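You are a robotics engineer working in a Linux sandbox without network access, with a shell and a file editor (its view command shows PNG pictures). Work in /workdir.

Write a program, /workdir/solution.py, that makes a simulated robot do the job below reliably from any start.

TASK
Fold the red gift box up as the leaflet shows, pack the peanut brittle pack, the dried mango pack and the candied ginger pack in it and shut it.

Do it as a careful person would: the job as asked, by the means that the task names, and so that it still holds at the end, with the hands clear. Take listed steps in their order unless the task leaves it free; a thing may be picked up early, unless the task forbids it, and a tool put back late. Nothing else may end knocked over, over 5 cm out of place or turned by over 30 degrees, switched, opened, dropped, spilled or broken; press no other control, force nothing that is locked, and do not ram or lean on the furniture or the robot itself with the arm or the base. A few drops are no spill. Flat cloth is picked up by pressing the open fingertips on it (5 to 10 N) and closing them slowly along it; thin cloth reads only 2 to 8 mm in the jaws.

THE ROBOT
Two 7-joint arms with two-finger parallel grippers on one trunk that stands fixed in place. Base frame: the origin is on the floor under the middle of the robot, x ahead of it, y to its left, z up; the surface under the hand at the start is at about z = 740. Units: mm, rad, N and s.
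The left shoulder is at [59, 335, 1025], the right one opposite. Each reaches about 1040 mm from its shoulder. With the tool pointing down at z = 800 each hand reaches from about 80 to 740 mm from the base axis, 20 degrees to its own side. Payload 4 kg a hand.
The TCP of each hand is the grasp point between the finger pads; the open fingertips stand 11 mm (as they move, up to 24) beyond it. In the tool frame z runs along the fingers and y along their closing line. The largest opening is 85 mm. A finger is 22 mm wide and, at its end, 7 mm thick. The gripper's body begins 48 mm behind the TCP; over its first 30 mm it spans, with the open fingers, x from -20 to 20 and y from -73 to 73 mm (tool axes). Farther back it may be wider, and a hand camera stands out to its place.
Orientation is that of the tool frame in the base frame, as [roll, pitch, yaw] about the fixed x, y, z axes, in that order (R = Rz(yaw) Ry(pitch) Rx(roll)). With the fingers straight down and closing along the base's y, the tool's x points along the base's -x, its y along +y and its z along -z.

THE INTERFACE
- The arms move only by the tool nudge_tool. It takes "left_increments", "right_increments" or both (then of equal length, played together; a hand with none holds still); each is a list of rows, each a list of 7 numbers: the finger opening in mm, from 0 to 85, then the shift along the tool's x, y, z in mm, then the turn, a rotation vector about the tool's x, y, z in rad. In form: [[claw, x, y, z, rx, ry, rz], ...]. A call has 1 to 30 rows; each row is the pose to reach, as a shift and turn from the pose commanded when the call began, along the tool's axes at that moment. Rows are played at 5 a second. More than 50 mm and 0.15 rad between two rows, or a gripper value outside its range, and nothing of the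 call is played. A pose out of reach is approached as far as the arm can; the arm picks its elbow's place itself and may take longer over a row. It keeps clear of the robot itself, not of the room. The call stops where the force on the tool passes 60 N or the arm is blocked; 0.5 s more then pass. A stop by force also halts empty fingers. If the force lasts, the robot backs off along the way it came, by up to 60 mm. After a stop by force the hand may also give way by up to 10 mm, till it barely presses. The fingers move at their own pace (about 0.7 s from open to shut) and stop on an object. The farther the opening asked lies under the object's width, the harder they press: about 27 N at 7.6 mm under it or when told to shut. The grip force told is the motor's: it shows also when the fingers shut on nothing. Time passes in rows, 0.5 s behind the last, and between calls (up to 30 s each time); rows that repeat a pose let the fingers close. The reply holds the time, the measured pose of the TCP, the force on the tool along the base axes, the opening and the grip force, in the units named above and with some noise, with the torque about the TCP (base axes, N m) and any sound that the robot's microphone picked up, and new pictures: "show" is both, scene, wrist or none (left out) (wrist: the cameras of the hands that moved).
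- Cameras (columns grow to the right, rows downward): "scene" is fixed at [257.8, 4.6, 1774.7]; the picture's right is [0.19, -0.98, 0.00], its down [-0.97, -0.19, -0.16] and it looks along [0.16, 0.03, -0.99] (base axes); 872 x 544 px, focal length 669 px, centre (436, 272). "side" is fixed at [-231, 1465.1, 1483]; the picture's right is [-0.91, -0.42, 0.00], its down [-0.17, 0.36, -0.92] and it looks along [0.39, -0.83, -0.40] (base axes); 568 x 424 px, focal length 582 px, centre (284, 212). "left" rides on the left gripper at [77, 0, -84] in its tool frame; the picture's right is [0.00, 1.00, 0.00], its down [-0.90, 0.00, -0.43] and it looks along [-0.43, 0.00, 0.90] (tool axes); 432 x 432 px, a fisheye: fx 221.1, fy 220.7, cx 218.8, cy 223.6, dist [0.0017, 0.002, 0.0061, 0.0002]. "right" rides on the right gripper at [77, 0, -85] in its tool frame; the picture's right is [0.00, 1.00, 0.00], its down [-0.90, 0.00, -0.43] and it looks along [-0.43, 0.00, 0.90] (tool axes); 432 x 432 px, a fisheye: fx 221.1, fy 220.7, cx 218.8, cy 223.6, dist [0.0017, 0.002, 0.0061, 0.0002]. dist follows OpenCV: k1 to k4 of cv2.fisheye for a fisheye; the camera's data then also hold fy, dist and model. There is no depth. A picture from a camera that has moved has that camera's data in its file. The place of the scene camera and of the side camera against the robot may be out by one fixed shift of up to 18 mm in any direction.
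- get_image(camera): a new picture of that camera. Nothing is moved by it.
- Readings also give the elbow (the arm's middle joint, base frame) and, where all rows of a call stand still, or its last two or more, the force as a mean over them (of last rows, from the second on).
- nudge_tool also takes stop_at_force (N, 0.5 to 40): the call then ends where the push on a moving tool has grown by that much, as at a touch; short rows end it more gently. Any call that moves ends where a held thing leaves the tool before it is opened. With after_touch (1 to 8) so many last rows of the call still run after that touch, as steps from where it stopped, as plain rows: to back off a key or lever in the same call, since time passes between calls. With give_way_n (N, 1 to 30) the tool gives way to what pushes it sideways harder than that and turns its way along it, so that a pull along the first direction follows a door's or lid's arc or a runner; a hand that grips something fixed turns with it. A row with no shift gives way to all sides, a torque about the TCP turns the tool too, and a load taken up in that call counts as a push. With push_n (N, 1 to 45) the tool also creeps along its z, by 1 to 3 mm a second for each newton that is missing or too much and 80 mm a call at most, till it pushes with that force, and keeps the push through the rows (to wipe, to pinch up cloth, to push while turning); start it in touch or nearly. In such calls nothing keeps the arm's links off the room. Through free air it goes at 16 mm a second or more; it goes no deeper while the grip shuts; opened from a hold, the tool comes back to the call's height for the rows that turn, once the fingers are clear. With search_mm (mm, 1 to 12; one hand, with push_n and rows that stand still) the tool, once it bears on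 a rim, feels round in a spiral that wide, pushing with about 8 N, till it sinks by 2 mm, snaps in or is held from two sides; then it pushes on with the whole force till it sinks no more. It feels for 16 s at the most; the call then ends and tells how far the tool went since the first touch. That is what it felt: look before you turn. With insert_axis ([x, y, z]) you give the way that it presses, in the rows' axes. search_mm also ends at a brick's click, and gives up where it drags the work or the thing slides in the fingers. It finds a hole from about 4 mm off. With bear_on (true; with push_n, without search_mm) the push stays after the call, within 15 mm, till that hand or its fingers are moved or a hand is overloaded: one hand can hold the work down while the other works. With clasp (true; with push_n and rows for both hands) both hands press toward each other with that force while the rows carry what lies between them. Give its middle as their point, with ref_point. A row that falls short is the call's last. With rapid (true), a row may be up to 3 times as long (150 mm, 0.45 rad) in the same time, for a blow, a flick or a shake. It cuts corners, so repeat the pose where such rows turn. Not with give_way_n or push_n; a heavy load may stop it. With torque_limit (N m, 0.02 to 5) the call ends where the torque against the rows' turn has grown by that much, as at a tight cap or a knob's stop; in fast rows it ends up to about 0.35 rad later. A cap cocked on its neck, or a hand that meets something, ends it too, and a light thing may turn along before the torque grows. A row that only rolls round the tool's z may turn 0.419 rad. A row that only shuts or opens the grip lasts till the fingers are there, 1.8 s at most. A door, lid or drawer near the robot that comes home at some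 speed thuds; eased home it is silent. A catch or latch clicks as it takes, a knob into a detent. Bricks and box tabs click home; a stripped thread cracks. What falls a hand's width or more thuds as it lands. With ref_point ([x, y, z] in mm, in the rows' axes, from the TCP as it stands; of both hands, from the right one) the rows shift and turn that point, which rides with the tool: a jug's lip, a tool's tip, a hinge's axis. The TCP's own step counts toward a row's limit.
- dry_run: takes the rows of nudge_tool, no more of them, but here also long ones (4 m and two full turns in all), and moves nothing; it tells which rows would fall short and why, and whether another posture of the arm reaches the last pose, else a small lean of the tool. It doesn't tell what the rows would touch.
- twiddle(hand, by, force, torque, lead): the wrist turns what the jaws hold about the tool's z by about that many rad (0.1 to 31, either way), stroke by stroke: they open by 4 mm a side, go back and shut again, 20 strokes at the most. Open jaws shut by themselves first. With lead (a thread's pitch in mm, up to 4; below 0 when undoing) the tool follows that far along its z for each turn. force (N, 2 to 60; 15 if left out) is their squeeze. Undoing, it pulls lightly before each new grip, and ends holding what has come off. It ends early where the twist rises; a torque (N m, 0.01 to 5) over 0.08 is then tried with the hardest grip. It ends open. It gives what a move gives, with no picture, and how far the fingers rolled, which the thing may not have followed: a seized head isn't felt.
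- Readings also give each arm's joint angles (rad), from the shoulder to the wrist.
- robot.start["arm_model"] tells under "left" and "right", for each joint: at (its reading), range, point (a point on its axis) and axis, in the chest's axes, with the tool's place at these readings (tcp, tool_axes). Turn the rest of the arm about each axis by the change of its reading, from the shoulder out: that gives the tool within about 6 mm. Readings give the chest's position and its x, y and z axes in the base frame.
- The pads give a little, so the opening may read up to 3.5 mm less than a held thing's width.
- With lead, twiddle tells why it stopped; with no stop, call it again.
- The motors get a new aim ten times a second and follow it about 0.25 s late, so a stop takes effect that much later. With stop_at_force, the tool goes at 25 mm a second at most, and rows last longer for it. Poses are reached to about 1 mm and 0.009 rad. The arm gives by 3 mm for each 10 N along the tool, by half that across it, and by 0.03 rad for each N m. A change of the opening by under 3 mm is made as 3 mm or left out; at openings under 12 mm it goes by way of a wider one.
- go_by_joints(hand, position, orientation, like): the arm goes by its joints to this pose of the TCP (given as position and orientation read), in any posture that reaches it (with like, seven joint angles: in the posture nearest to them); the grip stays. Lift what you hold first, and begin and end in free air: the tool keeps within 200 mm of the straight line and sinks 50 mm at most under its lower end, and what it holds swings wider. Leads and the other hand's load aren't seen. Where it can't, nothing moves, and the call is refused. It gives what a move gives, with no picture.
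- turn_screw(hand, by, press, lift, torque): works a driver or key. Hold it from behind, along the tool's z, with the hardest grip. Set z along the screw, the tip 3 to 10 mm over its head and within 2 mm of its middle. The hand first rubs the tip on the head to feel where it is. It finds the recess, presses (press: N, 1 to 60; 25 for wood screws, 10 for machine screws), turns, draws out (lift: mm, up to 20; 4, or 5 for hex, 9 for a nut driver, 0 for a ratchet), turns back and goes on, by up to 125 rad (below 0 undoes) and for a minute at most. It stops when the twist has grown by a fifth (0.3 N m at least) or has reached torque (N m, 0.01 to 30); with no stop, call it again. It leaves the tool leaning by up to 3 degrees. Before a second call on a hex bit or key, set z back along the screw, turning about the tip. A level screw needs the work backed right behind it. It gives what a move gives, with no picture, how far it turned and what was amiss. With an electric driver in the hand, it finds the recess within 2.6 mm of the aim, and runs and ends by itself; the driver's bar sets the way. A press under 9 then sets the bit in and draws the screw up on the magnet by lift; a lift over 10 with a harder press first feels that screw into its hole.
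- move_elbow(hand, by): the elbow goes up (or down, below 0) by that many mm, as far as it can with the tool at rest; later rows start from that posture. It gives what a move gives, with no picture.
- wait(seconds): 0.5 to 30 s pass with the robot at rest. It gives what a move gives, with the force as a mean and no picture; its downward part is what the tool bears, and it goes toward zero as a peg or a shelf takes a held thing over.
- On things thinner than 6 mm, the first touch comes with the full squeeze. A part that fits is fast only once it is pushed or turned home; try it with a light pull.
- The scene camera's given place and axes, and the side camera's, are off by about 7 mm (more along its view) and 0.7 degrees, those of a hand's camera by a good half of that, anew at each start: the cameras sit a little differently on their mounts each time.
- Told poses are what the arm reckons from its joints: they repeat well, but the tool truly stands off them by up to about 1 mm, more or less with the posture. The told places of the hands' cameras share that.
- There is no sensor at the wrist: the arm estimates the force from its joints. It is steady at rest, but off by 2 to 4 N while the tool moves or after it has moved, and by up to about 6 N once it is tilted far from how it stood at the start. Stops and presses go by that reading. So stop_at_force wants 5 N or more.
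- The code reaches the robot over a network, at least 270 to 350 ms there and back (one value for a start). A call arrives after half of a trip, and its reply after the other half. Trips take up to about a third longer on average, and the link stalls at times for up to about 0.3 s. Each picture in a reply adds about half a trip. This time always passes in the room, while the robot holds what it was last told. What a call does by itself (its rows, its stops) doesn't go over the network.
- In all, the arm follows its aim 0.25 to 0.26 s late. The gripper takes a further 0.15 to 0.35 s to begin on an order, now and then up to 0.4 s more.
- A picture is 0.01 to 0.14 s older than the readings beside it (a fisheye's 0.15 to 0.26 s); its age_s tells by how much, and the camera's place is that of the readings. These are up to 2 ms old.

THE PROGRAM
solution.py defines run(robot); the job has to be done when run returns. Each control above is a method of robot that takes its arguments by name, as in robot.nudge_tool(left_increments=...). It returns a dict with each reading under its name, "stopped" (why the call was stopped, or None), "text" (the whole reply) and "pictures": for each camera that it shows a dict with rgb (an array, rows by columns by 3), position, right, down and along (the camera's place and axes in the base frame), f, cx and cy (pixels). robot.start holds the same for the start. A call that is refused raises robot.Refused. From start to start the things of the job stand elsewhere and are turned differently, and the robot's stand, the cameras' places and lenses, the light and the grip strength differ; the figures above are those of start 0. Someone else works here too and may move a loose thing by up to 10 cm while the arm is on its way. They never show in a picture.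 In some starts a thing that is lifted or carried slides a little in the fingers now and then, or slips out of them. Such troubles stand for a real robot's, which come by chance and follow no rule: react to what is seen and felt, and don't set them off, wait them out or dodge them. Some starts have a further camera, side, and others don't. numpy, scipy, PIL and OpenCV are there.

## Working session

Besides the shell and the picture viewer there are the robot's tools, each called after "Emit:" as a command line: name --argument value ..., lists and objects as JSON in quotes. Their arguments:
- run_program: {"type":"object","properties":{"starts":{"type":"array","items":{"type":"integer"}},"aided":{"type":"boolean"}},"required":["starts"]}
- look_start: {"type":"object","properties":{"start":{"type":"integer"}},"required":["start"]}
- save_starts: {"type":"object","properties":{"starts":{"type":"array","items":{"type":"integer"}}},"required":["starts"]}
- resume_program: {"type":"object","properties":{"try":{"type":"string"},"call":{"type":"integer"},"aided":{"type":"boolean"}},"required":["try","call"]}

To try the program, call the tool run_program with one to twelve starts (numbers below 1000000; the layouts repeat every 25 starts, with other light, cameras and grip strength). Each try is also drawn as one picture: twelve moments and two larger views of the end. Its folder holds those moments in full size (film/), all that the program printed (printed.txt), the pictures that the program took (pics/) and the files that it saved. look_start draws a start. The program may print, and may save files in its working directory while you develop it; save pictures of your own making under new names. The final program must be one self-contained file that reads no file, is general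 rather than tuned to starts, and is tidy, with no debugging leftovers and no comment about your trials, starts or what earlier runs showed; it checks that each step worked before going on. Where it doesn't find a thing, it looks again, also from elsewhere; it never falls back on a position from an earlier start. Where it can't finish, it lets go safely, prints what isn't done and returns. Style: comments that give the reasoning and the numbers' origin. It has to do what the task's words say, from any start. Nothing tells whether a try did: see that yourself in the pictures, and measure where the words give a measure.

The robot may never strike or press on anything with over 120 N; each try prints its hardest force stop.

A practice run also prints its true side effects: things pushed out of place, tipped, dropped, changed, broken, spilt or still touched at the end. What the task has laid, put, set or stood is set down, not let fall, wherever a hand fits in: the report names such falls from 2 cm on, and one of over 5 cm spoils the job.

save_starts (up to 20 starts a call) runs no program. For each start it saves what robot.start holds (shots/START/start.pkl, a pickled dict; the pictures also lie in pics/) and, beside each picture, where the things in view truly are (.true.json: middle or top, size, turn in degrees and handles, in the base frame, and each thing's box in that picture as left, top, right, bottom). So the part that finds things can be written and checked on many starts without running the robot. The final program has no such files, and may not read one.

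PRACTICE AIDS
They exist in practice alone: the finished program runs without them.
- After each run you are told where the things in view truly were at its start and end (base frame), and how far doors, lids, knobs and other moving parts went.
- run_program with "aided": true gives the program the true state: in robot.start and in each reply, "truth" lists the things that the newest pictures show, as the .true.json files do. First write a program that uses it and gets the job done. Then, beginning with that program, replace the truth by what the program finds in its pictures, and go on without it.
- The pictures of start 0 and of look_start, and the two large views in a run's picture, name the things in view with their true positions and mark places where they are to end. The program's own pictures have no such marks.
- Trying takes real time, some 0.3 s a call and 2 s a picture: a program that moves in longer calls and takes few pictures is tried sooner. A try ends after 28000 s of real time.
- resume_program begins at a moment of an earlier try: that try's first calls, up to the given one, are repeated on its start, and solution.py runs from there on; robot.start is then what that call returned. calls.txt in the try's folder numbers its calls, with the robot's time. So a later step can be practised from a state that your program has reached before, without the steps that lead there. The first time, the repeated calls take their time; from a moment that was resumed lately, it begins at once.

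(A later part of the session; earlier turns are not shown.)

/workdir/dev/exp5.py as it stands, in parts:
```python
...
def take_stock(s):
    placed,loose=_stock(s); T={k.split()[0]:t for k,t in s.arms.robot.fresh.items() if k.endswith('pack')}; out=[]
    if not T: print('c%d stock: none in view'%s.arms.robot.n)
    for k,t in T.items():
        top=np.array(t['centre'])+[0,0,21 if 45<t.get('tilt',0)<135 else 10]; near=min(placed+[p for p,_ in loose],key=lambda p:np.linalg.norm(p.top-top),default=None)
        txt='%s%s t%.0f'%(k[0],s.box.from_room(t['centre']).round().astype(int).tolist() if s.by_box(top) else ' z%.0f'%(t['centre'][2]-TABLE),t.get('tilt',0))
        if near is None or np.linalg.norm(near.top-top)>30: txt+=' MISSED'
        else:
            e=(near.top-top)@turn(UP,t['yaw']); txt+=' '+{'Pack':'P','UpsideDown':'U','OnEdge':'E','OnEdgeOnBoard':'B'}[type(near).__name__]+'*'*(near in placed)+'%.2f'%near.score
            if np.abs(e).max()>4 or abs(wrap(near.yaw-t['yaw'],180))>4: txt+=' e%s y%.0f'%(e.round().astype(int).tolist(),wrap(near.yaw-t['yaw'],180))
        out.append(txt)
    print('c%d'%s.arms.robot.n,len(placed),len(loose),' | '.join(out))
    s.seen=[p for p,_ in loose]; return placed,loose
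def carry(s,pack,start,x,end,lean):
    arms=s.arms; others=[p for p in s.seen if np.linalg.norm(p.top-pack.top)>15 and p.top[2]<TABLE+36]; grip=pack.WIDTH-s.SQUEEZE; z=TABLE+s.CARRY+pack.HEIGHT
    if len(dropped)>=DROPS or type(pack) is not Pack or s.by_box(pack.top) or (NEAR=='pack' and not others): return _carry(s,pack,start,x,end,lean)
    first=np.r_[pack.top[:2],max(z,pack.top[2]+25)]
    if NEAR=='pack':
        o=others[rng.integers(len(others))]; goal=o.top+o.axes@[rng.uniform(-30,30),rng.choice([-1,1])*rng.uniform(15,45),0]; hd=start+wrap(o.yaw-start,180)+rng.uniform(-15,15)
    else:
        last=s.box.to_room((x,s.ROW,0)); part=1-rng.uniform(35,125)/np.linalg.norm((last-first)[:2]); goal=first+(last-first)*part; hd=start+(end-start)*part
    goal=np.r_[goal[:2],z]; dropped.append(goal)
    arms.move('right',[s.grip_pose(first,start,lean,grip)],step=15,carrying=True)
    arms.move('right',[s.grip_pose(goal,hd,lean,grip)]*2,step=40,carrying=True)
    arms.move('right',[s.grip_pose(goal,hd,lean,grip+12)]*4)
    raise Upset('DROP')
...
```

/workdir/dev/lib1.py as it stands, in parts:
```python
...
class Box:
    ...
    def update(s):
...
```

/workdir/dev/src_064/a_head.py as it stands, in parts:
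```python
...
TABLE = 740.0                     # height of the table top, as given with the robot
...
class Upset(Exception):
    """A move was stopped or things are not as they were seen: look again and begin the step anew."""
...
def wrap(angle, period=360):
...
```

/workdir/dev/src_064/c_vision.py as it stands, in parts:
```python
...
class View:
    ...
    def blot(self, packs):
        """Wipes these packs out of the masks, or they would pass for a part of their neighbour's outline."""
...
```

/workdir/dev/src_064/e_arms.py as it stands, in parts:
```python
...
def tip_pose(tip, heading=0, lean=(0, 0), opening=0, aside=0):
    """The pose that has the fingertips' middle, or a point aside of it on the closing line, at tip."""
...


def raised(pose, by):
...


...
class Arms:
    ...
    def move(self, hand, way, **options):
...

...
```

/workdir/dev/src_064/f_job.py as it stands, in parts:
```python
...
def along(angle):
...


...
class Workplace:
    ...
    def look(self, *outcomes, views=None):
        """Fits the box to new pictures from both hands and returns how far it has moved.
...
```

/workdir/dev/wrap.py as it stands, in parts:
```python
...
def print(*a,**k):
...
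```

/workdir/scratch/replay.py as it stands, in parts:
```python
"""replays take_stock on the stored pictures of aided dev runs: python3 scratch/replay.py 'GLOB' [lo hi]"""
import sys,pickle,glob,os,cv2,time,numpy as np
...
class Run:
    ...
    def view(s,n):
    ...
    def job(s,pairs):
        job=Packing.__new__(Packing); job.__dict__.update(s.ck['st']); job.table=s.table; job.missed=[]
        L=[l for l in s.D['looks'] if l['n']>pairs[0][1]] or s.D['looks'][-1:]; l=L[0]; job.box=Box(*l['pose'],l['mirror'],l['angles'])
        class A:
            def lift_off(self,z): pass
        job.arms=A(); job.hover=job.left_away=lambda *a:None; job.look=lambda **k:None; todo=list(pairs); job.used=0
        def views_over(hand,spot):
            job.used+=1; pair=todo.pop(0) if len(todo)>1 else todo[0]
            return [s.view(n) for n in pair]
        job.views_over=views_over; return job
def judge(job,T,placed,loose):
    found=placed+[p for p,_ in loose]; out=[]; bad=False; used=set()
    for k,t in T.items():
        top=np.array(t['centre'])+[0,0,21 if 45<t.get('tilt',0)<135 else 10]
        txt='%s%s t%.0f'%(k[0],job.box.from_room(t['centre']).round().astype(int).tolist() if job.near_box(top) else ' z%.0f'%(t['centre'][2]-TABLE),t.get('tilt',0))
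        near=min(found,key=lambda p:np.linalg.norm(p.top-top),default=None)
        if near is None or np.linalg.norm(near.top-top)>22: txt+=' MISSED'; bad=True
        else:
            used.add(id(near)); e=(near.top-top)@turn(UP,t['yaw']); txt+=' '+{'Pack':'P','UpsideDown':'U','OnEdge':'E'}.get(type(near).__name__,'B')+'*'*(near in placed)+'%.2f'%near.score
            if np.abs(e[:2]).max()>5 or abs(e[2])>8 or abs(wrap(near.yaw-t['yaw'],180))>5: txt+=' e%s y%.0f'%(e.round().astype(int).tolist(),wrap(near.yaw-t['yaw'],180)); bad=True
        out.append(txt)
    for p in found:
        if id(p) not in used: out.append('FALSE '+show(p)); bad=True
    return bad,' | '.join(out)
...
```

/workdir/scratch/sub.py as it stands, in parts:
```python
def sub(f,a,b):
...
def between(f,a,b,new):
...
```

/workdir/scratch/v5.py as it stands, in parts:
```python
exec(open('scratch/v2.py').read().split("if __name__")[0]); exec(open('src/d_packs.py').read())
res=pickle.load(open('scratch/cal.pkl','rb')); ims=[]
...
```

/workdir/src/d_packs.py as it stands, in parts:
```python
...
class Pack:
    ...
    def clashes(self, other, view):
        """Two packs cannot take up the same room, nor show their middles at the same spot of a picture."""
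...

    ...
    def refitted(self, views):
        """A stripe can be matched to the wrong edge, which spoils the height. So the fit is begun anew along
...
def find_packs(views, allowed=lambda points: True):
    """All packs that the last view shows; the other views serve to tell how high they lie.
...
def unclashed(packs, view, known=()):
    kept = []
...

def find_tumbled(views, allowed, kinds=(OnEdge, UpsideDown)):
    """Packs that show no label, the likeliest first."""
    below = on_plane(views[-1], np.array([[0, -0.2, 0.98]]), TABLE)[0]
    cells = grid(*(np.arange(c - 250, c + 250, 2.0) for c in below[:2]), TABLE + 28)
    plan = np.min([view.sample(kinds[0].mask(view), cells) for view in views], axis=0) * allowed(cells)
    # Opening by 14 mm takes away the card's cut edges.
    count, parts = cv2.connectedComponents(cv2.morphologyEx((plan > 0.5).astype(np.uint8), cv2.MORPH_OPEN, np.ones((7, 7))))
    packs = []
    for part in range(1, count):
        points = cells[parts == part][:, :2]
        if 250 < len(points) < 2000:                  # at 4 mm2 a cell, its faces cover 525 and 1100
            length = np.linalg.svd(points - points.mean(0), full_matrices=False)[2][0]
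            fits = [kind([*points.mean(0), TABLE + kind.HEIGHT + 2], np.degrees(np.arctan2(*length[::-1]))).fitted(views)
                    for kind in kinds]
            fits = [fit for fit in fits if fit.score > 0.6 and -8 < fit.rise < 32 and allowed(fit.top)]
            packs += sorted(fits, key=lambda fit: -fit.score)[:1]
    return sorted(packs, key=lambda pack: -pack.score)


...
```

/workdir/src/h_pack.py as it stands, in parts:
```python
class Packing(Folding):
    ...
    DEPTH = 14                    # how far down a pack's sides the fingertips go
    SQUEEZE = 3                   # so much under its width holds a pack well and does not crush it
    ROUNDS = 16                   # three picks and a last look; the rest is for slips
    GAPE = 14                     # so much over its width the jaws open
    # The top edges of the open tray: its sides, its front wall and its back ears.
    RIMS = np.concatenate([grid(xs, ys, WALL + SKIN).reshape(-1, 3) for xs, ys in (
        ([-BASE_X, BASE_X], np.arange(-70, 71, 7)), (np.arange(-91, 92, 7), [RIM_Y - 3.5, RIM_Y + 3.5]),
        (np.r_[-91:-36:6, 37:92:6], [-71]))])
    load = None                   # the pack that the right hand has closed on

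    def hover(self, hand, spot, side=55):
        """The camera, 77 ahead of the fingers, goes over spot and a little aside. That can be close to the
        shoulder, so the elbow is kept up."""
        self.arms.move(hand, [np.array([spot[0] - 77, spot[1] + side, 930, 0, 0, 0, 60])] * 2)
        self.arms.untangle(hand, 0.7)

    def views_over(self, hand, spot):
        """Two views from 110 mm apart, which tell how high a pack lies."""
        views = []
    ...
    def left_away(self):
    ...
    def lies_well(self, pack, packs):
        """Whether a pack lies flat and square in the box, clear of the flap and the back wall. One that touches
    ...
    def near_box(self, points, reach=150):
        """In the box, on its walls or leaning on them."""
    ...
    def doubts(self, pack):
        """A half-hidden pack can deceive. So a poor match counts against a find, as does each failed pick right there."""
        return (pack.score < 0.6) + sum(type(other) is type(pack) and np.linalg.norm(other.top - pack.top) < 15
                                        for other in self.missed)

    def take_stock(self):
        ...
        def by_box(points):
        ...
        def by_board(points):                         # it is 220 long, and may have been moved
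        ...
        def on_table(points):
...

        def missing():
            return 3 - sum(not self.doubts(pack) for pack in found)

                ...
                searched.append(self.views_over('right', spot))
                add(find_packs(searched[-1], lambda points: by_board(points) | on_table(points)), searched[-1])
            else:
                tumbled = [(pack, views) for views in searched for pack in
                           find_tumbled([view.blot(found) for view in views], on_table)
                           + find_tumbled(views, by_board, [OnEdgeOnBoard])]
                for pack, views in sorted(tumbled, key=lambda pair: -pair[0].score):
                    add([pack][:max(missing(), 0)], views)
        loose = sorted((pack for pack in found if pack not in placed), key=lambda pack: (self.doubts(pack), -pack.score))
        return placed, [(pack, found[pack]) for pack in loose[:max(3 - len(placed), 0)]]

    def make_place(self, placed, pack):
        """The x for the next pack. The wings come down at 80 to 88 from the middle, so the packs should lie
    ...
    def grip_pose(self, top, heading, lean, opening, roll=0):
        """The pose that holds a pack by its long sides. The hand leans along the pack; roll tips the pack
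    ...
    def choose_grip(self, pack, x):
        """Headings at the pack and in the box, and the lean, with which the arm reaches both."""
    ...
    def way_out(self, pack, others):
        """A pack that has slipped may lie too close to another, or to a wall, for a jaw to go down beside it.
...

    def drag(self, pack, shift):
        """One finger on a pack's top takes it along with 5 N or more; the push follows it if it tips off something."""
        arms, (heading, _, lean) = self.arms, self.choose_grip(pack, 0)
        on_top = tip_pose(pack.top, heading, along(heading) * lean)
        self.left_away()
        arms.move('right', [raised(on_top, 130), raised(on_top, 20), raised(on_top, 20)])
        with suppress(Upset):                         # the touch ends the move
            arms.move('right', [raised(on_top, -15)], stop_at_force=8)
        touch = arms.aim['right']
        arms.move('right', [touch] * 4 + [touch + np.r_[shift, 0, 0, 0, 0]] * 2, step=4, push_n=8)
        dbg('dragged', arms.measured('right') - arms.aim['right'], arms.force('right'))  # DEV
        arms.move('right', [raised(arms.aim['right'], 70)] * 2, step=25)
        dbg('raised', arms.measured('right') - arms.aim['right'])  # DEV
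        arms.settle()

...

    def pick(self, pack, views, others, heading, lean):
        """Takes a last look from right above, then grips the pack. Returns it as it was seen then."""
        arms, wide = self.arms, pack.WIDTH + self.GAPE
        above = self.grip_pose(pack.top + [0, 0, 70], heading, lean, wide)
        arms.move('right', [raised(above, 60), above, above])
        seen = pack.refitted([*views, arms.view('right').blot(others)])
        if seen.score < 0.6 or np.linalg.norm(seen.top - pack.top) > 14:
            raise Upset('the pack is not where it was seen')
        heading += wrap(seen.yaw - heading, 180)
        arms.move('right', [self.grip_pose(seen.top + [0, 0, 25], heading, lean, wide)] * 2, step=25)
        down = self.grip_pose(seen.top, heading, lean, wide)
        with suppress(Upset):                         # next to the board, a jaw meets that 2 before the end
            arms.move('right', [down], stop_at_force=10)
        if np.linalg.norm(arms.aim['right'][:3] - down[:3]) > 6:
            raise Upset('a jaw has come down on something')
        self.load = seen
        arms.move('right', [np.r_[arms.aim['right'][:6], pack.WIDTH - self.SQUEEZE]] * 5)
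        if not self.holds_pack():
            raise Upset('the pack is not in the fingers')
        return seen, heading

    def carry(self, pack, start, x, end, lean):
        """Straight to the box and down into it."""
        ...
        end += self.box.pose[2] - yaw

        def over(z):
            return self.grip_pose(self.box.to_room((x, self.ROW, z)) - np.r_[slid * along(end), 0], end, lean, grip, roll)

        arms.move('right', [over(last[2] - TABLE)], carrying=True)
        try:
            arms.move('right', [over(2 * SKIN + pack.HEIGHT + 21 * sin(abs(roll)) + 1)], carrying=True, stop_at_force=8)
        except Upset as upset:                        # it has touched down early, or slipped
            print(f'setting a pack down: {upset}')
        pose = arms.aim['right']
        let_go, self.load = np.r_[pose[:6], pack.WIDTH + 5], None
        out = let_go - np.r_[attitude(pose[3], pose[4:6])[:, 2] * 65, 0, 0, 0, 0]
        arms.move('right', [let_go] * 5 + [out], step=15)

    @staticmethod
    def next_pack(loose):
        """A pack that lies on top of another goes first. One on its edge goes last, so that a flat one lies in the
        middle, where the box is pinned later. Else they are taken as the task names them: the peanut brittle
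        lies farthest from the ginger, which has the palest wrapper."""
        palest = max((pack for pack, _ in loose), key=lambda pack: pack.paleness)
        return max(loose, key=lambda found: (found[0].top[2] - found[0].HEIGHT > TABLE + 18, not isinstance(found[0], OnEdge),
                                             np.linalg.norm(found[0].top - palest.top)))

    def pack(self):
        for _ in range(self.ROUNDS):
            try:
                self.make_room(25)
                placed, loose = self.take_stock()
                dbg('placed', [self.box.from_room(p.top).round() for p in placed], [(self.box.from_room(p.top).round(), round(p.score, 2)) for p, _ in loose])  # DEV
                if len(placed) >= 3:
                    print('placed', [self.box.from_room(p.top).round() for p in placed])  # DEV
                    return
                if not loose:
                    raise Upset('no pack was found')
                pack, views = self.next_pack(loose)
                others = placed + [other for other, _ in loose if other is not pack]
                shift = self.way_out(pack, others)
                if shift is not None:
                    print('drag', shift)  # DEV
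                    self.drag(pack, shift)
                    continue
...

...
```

```bash
cd /workdir && PYTHONPATH=scratch python3 - <<'EOF'
from sub import *
f='src/h_pack.py'
sub(f,"np.linalg.norm(other.top - pack.top) < 15\n","np.linalg.norm(other.top - pack.top) < 8\n")
sub(f,"""    load = None                   # the pack that the right hand has closed on
""","""    load = None                   # the pack that the right hand has closed on
    missed = ()                   # the packs at which a pick has failed
""")
between(f,"        def missing():","        loose = sorted(","""        def sure():
            return [pack for pack in found if not self.doubts(pack)]

        def add(packs, views):
            found.update(dict.fromkeys(unclashed(packs, views[-1], sure())[:max(3 - len(sure()), 0)], views))

        arms.lift_off(TABLE + 105)
        self.hover('right', board)
        views = self.views_over('left', middle)
        self.look(views=views)
        add(find_packs(views, by_box), views)
        add(find_tumbled([view.blot(sure()) for view in views], by_box), views)
        placed, searched = [pack for pack in found if self.lies_well(pack, found)], []
        # One that lies amiss in the box goes first, as it takes up room that another pack would need.
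        if all(pack in placed for pack in sure()):
            # A pack that has slipped lies somewhere between the board and the box. One on top of others hides them.
            for spot in (board, (board + middle) / 2, board + [-60, -110, 0], board + [50, 0, 0]):
                if len(sure()) == 3 or any(pack.stacked for pack in sure()):
                    break
                self.left_away()
                searched.append(self.views_over('right', spot))
                add(find_packs(searched[-1], lambda points: by_board(points) | on_table(points)), searched[-1])
            else:
                tumbled = [(pack, views) for views in searched for pack in
                           find_tumbled([view.blot(sure()) for view in views], on_table)
                           + find_tumbled(views, by_board, [OnEdgeOnBoard])]
                for pack, views in sorted(tumbled, key=lambda pair: -pair[0].score):
                    add([pack], views)
""")
between(f,"    def drag(","        arms.move('right', [raised(on_top, 130)",'''    def drag(self, pack, shift, heading, lean):
        """One finger on a pack's top takes it along with 5 N or more; the push follows it if it tips off something."""
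        arms, on_top = self.arms, tip_pose(pack.top, heading, along(heading) * lean)
''')
sub(f,"[raised(on_top, 130), raised(on_top, 20), raised(on_top, 20)]","[raised(on_top, 50)] * 4 + [raised(on_top, 20)] * 2")
between(f,"    def pick(","        down = self.grip_pose",'''    def last_look(self, pack, views, others, heading, lean):
        """The pack as it is seen with a further view from right above."""
        above = self.grip_pose(pack.top + [0, 0, 70], heading, lean, pack.WIDTH + self.GAPE)
        self.arms.move('right', [raised(above, 60), above, above])
        seen = pack.refitted([*views, self.arms.view('right').blot(others)])
        if seen.score < min(pack.score - 0.1, 0.6) or np.linalg.norm((seen.top - pack.top)[:2]) > 18:
            raise Upset('the pack is not where it was seen')
        return seen

    def pick(self, pack, heading, lean):
        arms, wide = self.arms, pack.WIDTH + self.GAPE
        arms.move('right', [self.grip_pose(pack.top + [0, 0, 25], heading, lean, wide)] * 2, step=25)
''')
sub(f,"down = self.grip_pose(seen.top,","down = self.grip_pose(pack.top,")
sub(f,"self.load = seen\n","self.load = pack\n")
sub(f,"        return seen, heading\n","")
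between(f,"    @staticmethod\n    def next_pack","    def pack(",'''    def next_pack(self, loose):
        """A pack that lies on top of another goes first. One on its edge goes last, so that a flat one lies in the
        middle, where the box is pinned later. Else they are taken as the task names them: the peanut brittle
        lies farthest from the ginger, which has the palest wrapper."""
        palest = max(loose, key=lambda pack: pack.paleness)
        return max(loose, key=lambda pack: (-self.doubts(pack), pack.stacked, not isinstance(pack, OnEdge),
                                            np.linalg.norm(pack.top - palest.top)))

''')
sub(f,"return placed, [(pack, found[pack]) for pack in loose[:max(3 - len(placed), 0)]]","return placed, {pack: found[pack] for pack in loose[:max(3 - len(placed), 0)]}")
sub(f,"for p, _ in loose])  # DEV","for p in loose])  # DEV")
between(f,"                pack, views = self.next_pack","            except Upset as upset:\n                print(f'packing","""                pack = self.next_pack(loose)
                others = [other for other in [*placed, *loose] if not other.clashes(pack, loose[pack][-1])]
                x = self.make_place(placed, pack)
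                self.left_away()
                start, end, lean = self.choose_grip(pack, x)
                self.missed += (pack,)                # till it is in the fingers
                pack = self.last_look(pack, loose[pack], others, start, lean)
                start += wrap(pack.yaw - start, 180)
                shift = self.way_out(pack, others)
                if shift is None:
                    self.pick(pack, start, lean)
                    self.missed = self.missed[:-1]
                    self.carry(pack, start, x, end, lean)
                else:
                    print('drag', shift)  # DEV
                    self.drag(pack, shift, start, lean)
""")
sub('dev/exp5.py',"near=min(placed+[p for p,_ in loose]","near=min(placed+list(loose)")
sub('dev/exp5.py',"s.seen=[p for p,_ in loose]","s.seen=list(loose)")
sub('dev/exp5.py',"if s.by_box(top)","if s.near_box(top)")
sub('dev/exp5.py',"or s.by_box(pack.top)","or s.near_box(pack.top)")
sub('scratch/replay.py',"found=placed+[p for p,_ in loose]","found=placed+list(loose)")
sub('scratch/replay.py',"job.missed=[]","job.missed=()")
EOF
export OMP_NUM_THREADS=1 OPENBLAS_NUM_THREADS=1; time python3 scratch/replay.py '064*' 2>&1 | cut -c1-220
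```

```text
! 064205 c79 2/2 p z18 t0 P0.79 | d z25 t17 P0.77 e[-7, 2, 6] y0 | c z18 t0 P0.71
! 064205 c111 2/5 p z18 t0 P0.62 e[1, -1, -5] y6 | d z38 t0 P0.67 | c z18 t0 MISSED
! 064205 c140 2/5 p z18 t0 P0.76 | d z38 t0 P0.68 | c z18 t0 MISSED
  064205 c162 2/2 p z18 t0 P0.80 | d z25 t17 P0.72 | c z18 t0 P0.68
  064205 c176 2/2 p z18 t0 P0.79 | d z24 t16 P0.73 | c z18 t0 P0.74
! 064205 c208 5/5 p z18 t0 P0.64 | d z38 t0 P0.58 | c z18 t0 MISSED | FALSE Board[549, -253, 801] y46 t[9, -3] 0.61
! 064205 c313 2/2 p[-13, -8, 13] t0 P*0.92 | d[49, -12, 13] t0 P*0.93 | c z18 t0 P0.67 e[-5, -2, 5] y1
  064209 c78 5/2 p z10 t180 U0.93 | d z18 t0 P0.83 | c z18 t0 P0.77
  064209 c137 5/2 p z10 t180 U0.95 | d z18 t0 P0.84 | c z18 t0 P0.75
! 064209 c189 5/4 p z10 t180 MISSED | d z10 t180 MISSED | c z18 t0 P0.84
! 064209 c320 5/5 p z10 t180 MISSED | d z10 t180 MISSED | c[48, -8, 13] t0 P*0.97
  064214 c121 5/4 p z29 t90 B0.89 | d z18 t0 P0.88 | c z18 t0 P0.75
! 064214 c136 2/2 p z18 t0 P0.74 e[0, 1, -11] y0 | d z18 t0 P0.85 | c z18 t0 P0.76 e[-1, 3, -9] y1
! 064214 c150 2/2 p z18 t0 P0.79 | d z18 t0 P0.88 | c z18 t0 P0.75 e[-1, 3, -10] y1
! 064214 c182 2/5 p z18 t0 MISSED | d z38 t0 P0.70 | c z18 t0 MISSED
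! 064217 c57 5/5 p z29 t90 B0.79 e[4, -3, 2] y5 | d z18 t0 P0.78 | c z18 t0 P0.77
  064217 c107 5/5 p z29 t90 B0.79 | d z18 t0 P0.79 | c z18 t0 P0.76
! 064217 c139 5/5 p z29 t90 B0.84 e[5, -2, -8] y3 | d z10 t180 U0.82 | c z18 t0 P0.77
! 064217 c165 5/5 p z29 t90 B0.84 e[5, -2, -9] y2 | d z10 t180 U0.81 | c z18 t0 P0.78
  064217 c200 5/5 p z29 t90 B0.94 | d z10 t180 U0.81 | c[47, -8, 13] t0 P*0.95
  064217 c236 5/5 p[-15, -15, 24] t90 E*0.99 | d z10 t180 U0.82 | c[47, -8, 13] t0 P*0.95
  064217 c277 1/5 p[1, -15, 24] t90 E*0.81 | d[-57, -9, 13] t180 U*0.99 | c[47, -8, 13] t0 P*0.93
39 stocks
real	4m35.051s
user	7m50.740s
sys	0m1.017s
```

```bash
cd /workdir && PYTHONPATH=scratch python3 - <<'EOF'
from sub import *
sub('src/d_packs.py',"fit.score > 0.6 and -8 < fit.rise < 32 and allowed(fit.top)","fit.score > 0.6 and fit.rise > -8 and fit.top[2] < TABLE + 58 and allowed(fit.top)")
EOF
{ cat src/*.py; echo "UNTIL='fold_back_wall'; RESUME=None; DROPS=4; SEED=1; NEAR='pack'"; cat dev/wrap.py dev/exp5.py; } > solution.py; python3 -m py_compile solution.py && echo ok; cat scratch/last.sh
```

```text
ok
#!/bin/bash
n=$(ls /workdir/runs | tail -1 | cut -d_ -f1); for d in /workdir/runs/${n}_*; do echo "# $d"; grep -v -E "${2:-^$}" $d/log.txt | cut -c1-170 | awk '/out of reach/{if(++k>3)next}1' | head -${1:-40}; done
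```

Emit:
run_program --starts '[205,209,214,217]' --aided true

```text
start 205: the program ran to its end; ended at 1018 s after 428 calls; force stops 0; side effects: none; picture: runs/065_start205/film.png
truly, at the start (base frame, mm): red gift box middle [461.0, 304.0, 741.0], turned 179.0 degrees; peanut brittle pack middle [481.0, -107.0, 758.0], turned -159.0 degrees; red gift box inside top [461.0, 303.0, 743.0], turned 179.0 degrees; dried mango pack middle [508.0, -180.0, 758.0], turned -159.0 degrees; candied ginger pack middle [536.0, -253.0, 758.0], turned -159.0 degrees; red gift box back wall middle [459.0, 206.0, 741.0], turned to -0.0 degrees (shut 90.0, open 0.0); sweets board middle [508.0, -180.0, 744.0], turned -159.0 degrees; red gift box left back ear middle [575.0, 205.0, 741.0], turned to 0.0 degrees (shut 90.0, open 0.0); red gift box left side middle [576.0, 303.0, 741.0], turned to 0.0 degrees (shut 90.0, open 0.0); red gift box lid middle [458.0, 113.0, 741.0], turned to -0.0 degrees (shut 90.0, open 0.0); gift box leaflet middle [749.0, 218.0, 873.0], turned -79.0 degrees; red gift box right back ear middle [344.0, 208.0, 741.0], turned to 0.0 degrees (shut 90.0, open 0.0); red gift box left lid wing middle [563.0, 109.0, 741.0], turned to 0.0 degrees (shut 90.0, open 0.0); red gift box lid flap middle [456.0, 25.0, 741.0], turned to 0.0 degrees (shut 90.0, open 0.0); red gift box right side middle [345.0, 306.0, 741.0], turned to 0.0 degrees (shut 90.0, open 0.0); red gift box front wall middle [462.0, 403.0, 741.0], turned to -0.0 degrees (shut 90.0, open 0.0)
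truly, at the end (base frame, mm): red gift box middle [461.0, 304.0, 741.0], turned 179.0 degrees; peanut brittle pack middle [433.0, 286.0, 753.0], turned -95.0 degrees; red gift box inside top [461.0, 303.0, 743.0], turned 179.0 degrees; dried mango pack middle [523.0, 293.0, 753.0], turned -86.0 degrees; candied ginger pack middle [493.0, 278.0, 764.0], turned -86.0 degrees; sweets board middle [514.0, -185.0, 744.0], turned -160.0 degrees; red gift box inner wall middle [463.0, 457.0, 742.0], turned to -0.0 degrees (shut 90.0, open 0.0); red gift box wall top middle [463.0, 430.0, 742.0], turned to -0.0 degrees (shut 90.0, open 0.0); red gift box front wall middle [462.0, 403.0, 742.0], turned to 0.0 degrees (shut 90.0, open 0.0); red gift box right front ear middle [347.0, 406.0, 742.0], turned to 0.4 degrees (shut 90.0, open 0.0); red gift box left front ear middle [578.0, 403.0, 742.0], turned to 0.0 degrees (shut 90.0, open 0.0); yellow t-shirt middle [741.0, -267.0, 772.0], its own corners (two of the hem, then the upper outer ends) [[639.0, -294.0, 742.0], [728.0, -308.0, 741.0], [814.0, -339.0, 743.0], [703.0, -173.0, 741.0]], the middle of its top edge [837.0, -233.0, 749.0], 23% lying open; red gift box lid flap middle [456.0, 25.0, 741.0], turned to 0.0 degrees (shut 90.0, open 0.0); pink napkin middle [733.0, 648.0, 759.0], its own corners [[714.0, 593.0, 741.0], [626.0, 624.0, 757.0], [683.0, 693.0, 741.0], [859.0, 599.0, 746.0]], 26% lying open; red gift box right side middle [345.0, 306.0, 742.0], turned to 0.0 degrees (shut 90.0, open 0.0); red gift box left side middle [576.0, 303.0, 742.0], turned to 0.0 degrees (shut 90.0, open 0.0)
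truly, parts that move: red gift box back wall turns from 90 (shut) to 0 (open) degrees: -0 at the start, -0 to -0 on the way, 0 at the end; red gift box left back ear turns from 90 (shut) to 0 (open) degrees: 0 at the start, 0 to 0 on the way, 0 at the end; red gift box left side turns from 90 (shut) to 0 (open) degrees: 0 at the start, 0 to 0 on the way, 0 at the end; red gift box lid turns from 90 (shut) to 0 (open) degrees: -0 at the start, -0 to -0 on the way, -0 at the end; red gift box right back ear turns from 90 (shut) to 0 (open) degrees: 0 at the start, 0 to 0 on the way, 0 at the end; red gift box left lid wing turns from 90 (shut) to 0 (open) degrees: 0 at the start, 0 to 0 on the way, 0 at the end; red gift box lid flap turns from 90 (shut) to 0 (open) degrees: 0 at the start, 0 to 0 on the way, 0 at the end; red gift box right side turns from 90 (shut) to 0 (open) degrees: 0 at the start, 0 to 0 on the way, 0 at the end

start 209: the program ran to its end; ended at 583 s after 255 calls; force stops 0; side effects: none; picture: runs/065_start209/film.png
truly, at the start (base frame, mm): red gift box middle [392.0, 239.0, 741.0], turned 163.0 degrees; peanut brittle pack middle [439.0, -139.0, 758.0], turned -176.0 degrees; red gift box inside top [392.0, 238.0, 743.0], turned 163.0 degrees; dried mango pack middle [444.0, -216.0, 758.0], turned -176.0 degrees; candied ginger pack middle [449.0, -294.0, 758.0], turned -176.0 degrees; gift box leaflet middle [660.0, 81.0, 873.0], turned -99.0 degrees; red gift box left side middle [503.0, 205.0, 741.0], turned to 0.0 degrees (shut 90.0, open 0.0); red gift box left back ear middle [474.0, 112.0, 741.0], turned to 0.0 degrees (shut 90.0, open 0.0); red gift box left front ear middle [532.0, 301.0,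 741.0], turned to -0.0 degrees (shut 90.0, open 0.0); red gift box back wall middle [363.0, 146.0, 741.0], turned to -0.0 degrees (shut 90.0, open 0.0); red gift box front wall middle [421.0, 333.0, 741.0], turned to -0.0 degrees (shut 90.0, open 0.0); sweets board middle [444.0, -216.0, 744.0], turned -176.0 degrees; red gift box left lid wing middle [436.0, 23.0, 741.0], turned to 0.0 degrees (shut 90.0, open 0.0); red gift box wall top middle [430.0, 360.0, 741.0], turned to -0.0 degrees (shut 90.0, open 0.0); red gift box inner wall middle [437.0, 385.0, 741.0], turned to 0.0 degrees (shut 90.0, open 0.0); red gift box lid middle [336.0, 57.0, 741.0], turned to -0.0 degrees (shut 90.0, open 0.0)
truly, at the end (base frame, mm): red gift box middle [392.0, 239.0, 741.0], turned 163.0 degrees; peanut brittle pack middle [398.0, 230.0, 753.0], turned -107.0 degrees; red gift box inside top [392.0, 238.0, 743.0], turned 163.0 degrees; dried mango pack middle [438.0, 214.0, 753.0], turned -107.0 degrees; candied ginger pack middle [338.0, 249.0, 753.0], turned -107.0 degrees; red gift box right back ear middle [253.0, 180.0, 742.0], turned to 0.0 degrees (shut 90.0, open 0.0); red gift box back wall middle [363.0, 146.0, 741.0], turned to 0.0 degrees (shut 90.0, open 0.0); sweets board middle [444.0, -216.0, 744.0], turned -176.0 degrees; red gift box right side middle [282.0, 274.0, 742.0], turned to 0.0 degrees (shut 90.0, open 0.0); red gift box right lid wing middle [235.0, 85.0, 741.0], turned to 0.0 degrees (shut 90.0, open 0.0); red gift box lid middle [336.0, 57.0, 741.0], turned to -0.0 degrees (shut 90.0, open 0.0); red gift box lid flap middle [310.0, -28.0, 741.0], turned to 0.0 degrees (shut 90.0, open 0.0); red gift box left back ear middle [474.0, 112.0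, 742.0], turned to 0.0 degrees (shut 90.0, open 0.0); red gift box front wall middle [421.0, 333.0, 741.0], turned to 0.0 degrees (shut 90.0, open 0.0); red gift box right front ear middle [312.0, 369.0, 742.0], turned to 0.0 degrees (shut 90.0, open 0.0); red gift box left side middle [503.0, 205.0, 742.0], turned to 0.0 degrees (shut 90.0, open 0.0)
truly, parts that move: red gift box left side turns from 90 (shut) to 0 (open) degrees: 0 at the start, 0 to 0 on the way, 0 at the end; red gift box left back ear turns from 90 (shut) to 0 (open) degrees: 0 at the start, 0 to 0 on the way, 0 at the end; red gift box left front ear turns from 90 (shut) to 0 (open) degrees: -0 at the start, -0 to -0 on the way, 0 at the end; red gift box back wall turns from 90 (shut) to 0 (open) degrees: -0 at the start, -0 to -0 on the way, 0 at the end; red gift box front wall turns from 90 (shut) to 0 (open) degrees: -0 at the start, -0 to -0 on the way, 0 at the end; red gift box left lid wing turns from 90 (shut) to 0 (open) degrees: 0 at the start, 0 to 0 on the way, 0 at the end; red gift box wall top turns from 90 (shut) to 0 (open) degrees: -0 at the start, -0 to -0 on the way, 0 at the end; red gift box inner wall turns from 90 (shut) to 0 (open) degrees: 0 at the start, 0 to 0 on the way, -0 at the end

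start 214: the program ran to its end; ended at 1057 s after 476 calls; force stops 0; side effects: gb mango is still touched; gb mango was dropped, not set down; gb brittle was dropped, not set down; peanut brittle pack was let fall 6 cm into its place; dried mango pack was let fall 6 cm into its place; picture: runs/065_start214/film.png
truly, at the start (base frame, mm): red gift box middle [436.0, 214.0, 741.0], turned 160.0 degrees; peanut brittle pack middle [365.0, -211.0, 758.0], turned -83.0 degrees; red gift box inside top [435.0, 213.0, 743.0], turned 160.0 degrees; dried mango pack middle [442.0, -201.0, 758.0], turned -83.0 degrees; candied ginger pack middle [520.0, -191.0, 758.0], turned -83.0 degrees; sweets board middle [442.0, -201.0, 744.0], turned -83.0 degrees; red gift box left lid wing middle [469.0, -4.0, 741.0], turned to 0.0 degrees (shut 90.0, open 0.0); red gift box front wall middle [469.0, 307.0, 741.0], turned to -0.0 degrees (shut 90.0, open 0.0); red gift box lid flap middle [341.0, -49.0, 741.0], turned to 0.0 degrees (shut 90.0, open 0.0); red gift box wall top middle [478.0, 333.0, 741.0], turned to -0.0 degrees (shut 90.0, open 0.0); red gift box inner wall middle [487.0, 358.0, 741.0], turned to -0.0 degrees (shut 90.0, open 0.0); red gift box left front ear middle [578.0, 269.0, 741.0], turned to -0.0 degrees (shut 90.0, open 0.0); red gift box left side middle [545.0, 175.0, 741.0], turned to 0.0 degrees (shut 90.0, open 0.0); red gift box right front ear middle [361.0, 347.0, 741.0], turned to -0.0 degrees (shut 90.0, open 0.0); red gift box right side middle [327.0, 253.0, 741.0], turned to -0.0 degrees (shut 90.0, open 0.0); red gift box back wall middle [403.0, 122.0, 741.0], turned to -0.0 degrees (shut 90.0, open 0.0)
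truly, at the end (base frame, mm): red gift box middle [436.0, 214.0, 741.0], turned 160.0 degrees; peanut brittle pack middle [616.0, -138.0, 750.0], turned -75.0 degrees; red gift box inside top [435.0, 213.0, 743.0], turned 160.0 degrees; dried mango pack middle [665.0, -100.0, 750.0], turned -86.0 degrees; candied ginger pack middle [475.0, 188.0, 753.0], turned -110.0 degrees; sweets board middle [444.0, -200.0, 744.0], turned -83.0 degrees; red gift box left lid wing middle [469.0, -4.0, 742.0], turned to 0.0 degrees (shut 90.0, open 0.0); yellow t-shirt middle [791.0, -317.0, 772.0], its own corners (two of the hem, then the upper outer ends) [[689.0, -344.0, 742.0], [778.0, -358.0, 741.0], [864.0, -388.0, 743.0], [753.0, -223.0, 741.0]], the middle of its top edge [887.0, -283.0, 749.0], 23% lying open; red gift box inner wall middle [487.0, 358.0, 742.0], turned to 0.0 degrees (shut 90.0, open 0.0); red gift box right front ear middle [361.0, 347.0, 742.0], turned to 0.0 degrees (shut 90.0, open 0.0); red gift box left back ear middle [512.0, 83.0, 742.0], turned to 0.0 degrees (shut 90.0, open 0.0); red gift box wall top middle [478.0, 333.0, 742.0], turned to 0.0 degrees (shut 90.0, open 0.0); red gift box front wall middle [469.0, 307.0, 742.0], turned to 0.0 degrees (shut 90.0, open 0.0); gift box leaflet middle [843.0, 70.0, 873.0], turned -94.0 degrees; red gift box lid flap middle [341.0, -49.0, 741.0], turned to 0.0 degrees (shut 90.0, open 0.0); red gift box lid middle [371.0, 34.0, 742.0], turned to -0.0 degrees (shut 90.0, open 0.0)
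truly, parts that move: red gift box left lid wing turns from 90 (shut) to 0 (open) degrees: 0 at the start, 0 to 0 on the way, 0 at the end; red gift box front wall turns from 90 (shut) to 0 (open) degrees: -0 at the start, -0 to -0 on the way, 0 at the end; red gift box lid flap turns from 90 (shut) to 0 (open) degrees: 0 at the start, 0 to 0 on the way, 0 at the end; red gift box wall top turns from 90 (shut) to 0 (open) degrees: -0 at the start, -0 to -0 on the way, 0 at the end; red gift box inner wall turns from 90 (shut) to 0 (open) degrees: -0 at the start, -0 to -0 on the way, 0 at the end; red gift box left front ear turns from 90 (shut) to 0 (open) degrees: -0 at the start, -0 to -0 on the way, 0 at the end; red gift box left side turns from 90 (shut) to 0 (open) degrees: 0 at the start, 0 to 0 on the way, 0 at the end; red gift box right front ear turns from 90 (shut) to 0 (open) degrees: -0 at the start, -0 to -0 on the way, 0 at the end

start 217: the program ran to its end; ended at 1060 s after 457 calls; force stops 0; side effects: dried mango pack was let fall 4 cm into its place; picture: runs/065_start217/film.png
truly, at the start (base frame, mm): red gift box middle [434.0, 312.0, 741.0], turned 169.0 degrees; peanut brittle pack middle [491.0, -106.0, 758.0], turned 114.0 degrees; red gift box inside top [433.0, 310.0, 743.0], turned 169.0 degrees; dried mango pack middle [420.0, -138.0, 758.0], turned 114.0 degrees; candied ginger pack middle [349.0, -171.0, 758.0], turned 114.0 degrees; sweets board middle [420.0, -138.0, 744.0], turned 114.0 degrees; red gift box front wall middle [453.0, 409.0, 741.0], turned to -0.0 degrees (shut 90.0, open 0.0); red gift box left front ear middle [566.0, 388.0, 741.0], turned to -0.0 degrees (shut 90.0,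 open 0.0); red gift box wall top middle [458.0, 435.0, 741.0], turned to -0.0 degrees (shut 90.0, open 0.0); red gift box left side middle [547.0, 290.0, 741.0], turned to 0.0 degrees (shut 90.0, open 0.0); red gift box inner wall middle [463.0, 462.0, 741.0], turned to 0.0 degrees (shut 90.0, open 0.0); red gift box back wall middle [415.0, 216.0, 741.0], turned to -0.0 degrees (shut 90.0, open 0.0); red gift box left back ear middle [529.0, 194.0, 741.0], turned to 0.0 degrees (shut 90.0, open 0.0); red gift box right front ear middle [339.0, 432.0, 741.0], turned to -0.0 degrees (shut 90.0, open 0.0); red gift box lid flap middle [381.0, 37.0, 741.0], turned to 0.0 degrees (shut 90.0, open 0.0); red gift box right side middle [320.0, 334.0, 741.0], turned to 0.0 degrees (shut 90.0, open 0.0)
truly, at the end (base frame, mm): red gift box middle [434.0, 312.0, 741.0], turned 169.0 degrees; peanut brittle pack middle [324.0, -178.0, 789.0], turned 122.0 degrees; red gift box inside top [433.0, 310.0, 743.0], turned 169.0 degrees; dried mango pack middle [294.0, -179.0, 761.0], turned 115.0 degrees; candied ginger pack middle [342.0, -174.0, 758.0], turned 111.0 degrees; sweets board middle [428.0, -133.0, 744.0], turned 114.0 degrees; red gift box inner wall middle [463.0, 462.0, 741.0], turned to 0.0 degrees (shut 90.0, open 0.0); red gift box wall top middle [458.0, 435.0, 741.0], turned to -0.0 degrees (shut 90.0, open 0.0); red gift box right front ear middle [339.0, 432.0, 741.0], turned to -0.0 degrees (shut 90.0, open 0.0); red gift box front wall middle [453.0, 409.0, 741.0], turned to -0.0 degrees (shut 90.0, open 0.0); red gift box lid flap middle [381.0, 37.0, 741.0], turned to 0.0 degrees (shut 90.0, open 0.0); red gift box left front ear middle [566.0, 388.0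, 741.0], turned to -0.0 degrees (shut 90.0, open 0.0); red gift box right side middle [320.0, 334.0, 741.0], turned to 0.0 degrees (shut 90.0, open 0.0); red gift box lid middle [397.0, 124.0, 741.0], turned to -0.0 degrees (shut 90.0, open 0.0); red gift box right lid wing middle [294.0, 141.0, 741.0], turned to 0.0 degrees (shut 90.0, open 0.0); pink napkin middle [733.0, 648.0, 759.0], its own corners [[714.0, 592.0, 741.0], [627.0, 624.0, 757.0], [683.0, 693.0, 741.0], [859.0, 598.0, 746.0]], 26% lying open
truly, parts that move: red gift box front wall turns from 90 (shut) to 0 (open) degrees: -0 at the start, -0 to -0 on the way, -0 at the end; red gift box left front ear turns from 90 (shut) to 0 (open) degrees: -0 at the start, -0 to -0 on the way, -0 at the end; red gift box wall top turns from 90 (shut) to 0 (open) degrees: -0 at the start, -0 to -0 on the way, -0 at the end; red gift box left side turns from 90 (shut) to 0 (open) degrees: 0 at the start, 0 to 0 on the way, 0 at the end; red gift box inner wall turns from 90 (shut) to 0 (open) degrees: 0 at the start, 0 to 0 on the way, 0 at the end; red gift box back wall turns from 90 (shut) to 0 (open) degrees: -0 at the start, -0 to -0 on the way, -0 at the end; red gift box left back ear turns from 90 (shut) to 0 (open) degrees: 0 at the start, 0 to 0 on the way, 0 at the end; red gift box right front ear turns from 90 (shut) to 0 (open) degrees: -0 at the start, -0 to -0 on the way, -0 at the end
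```

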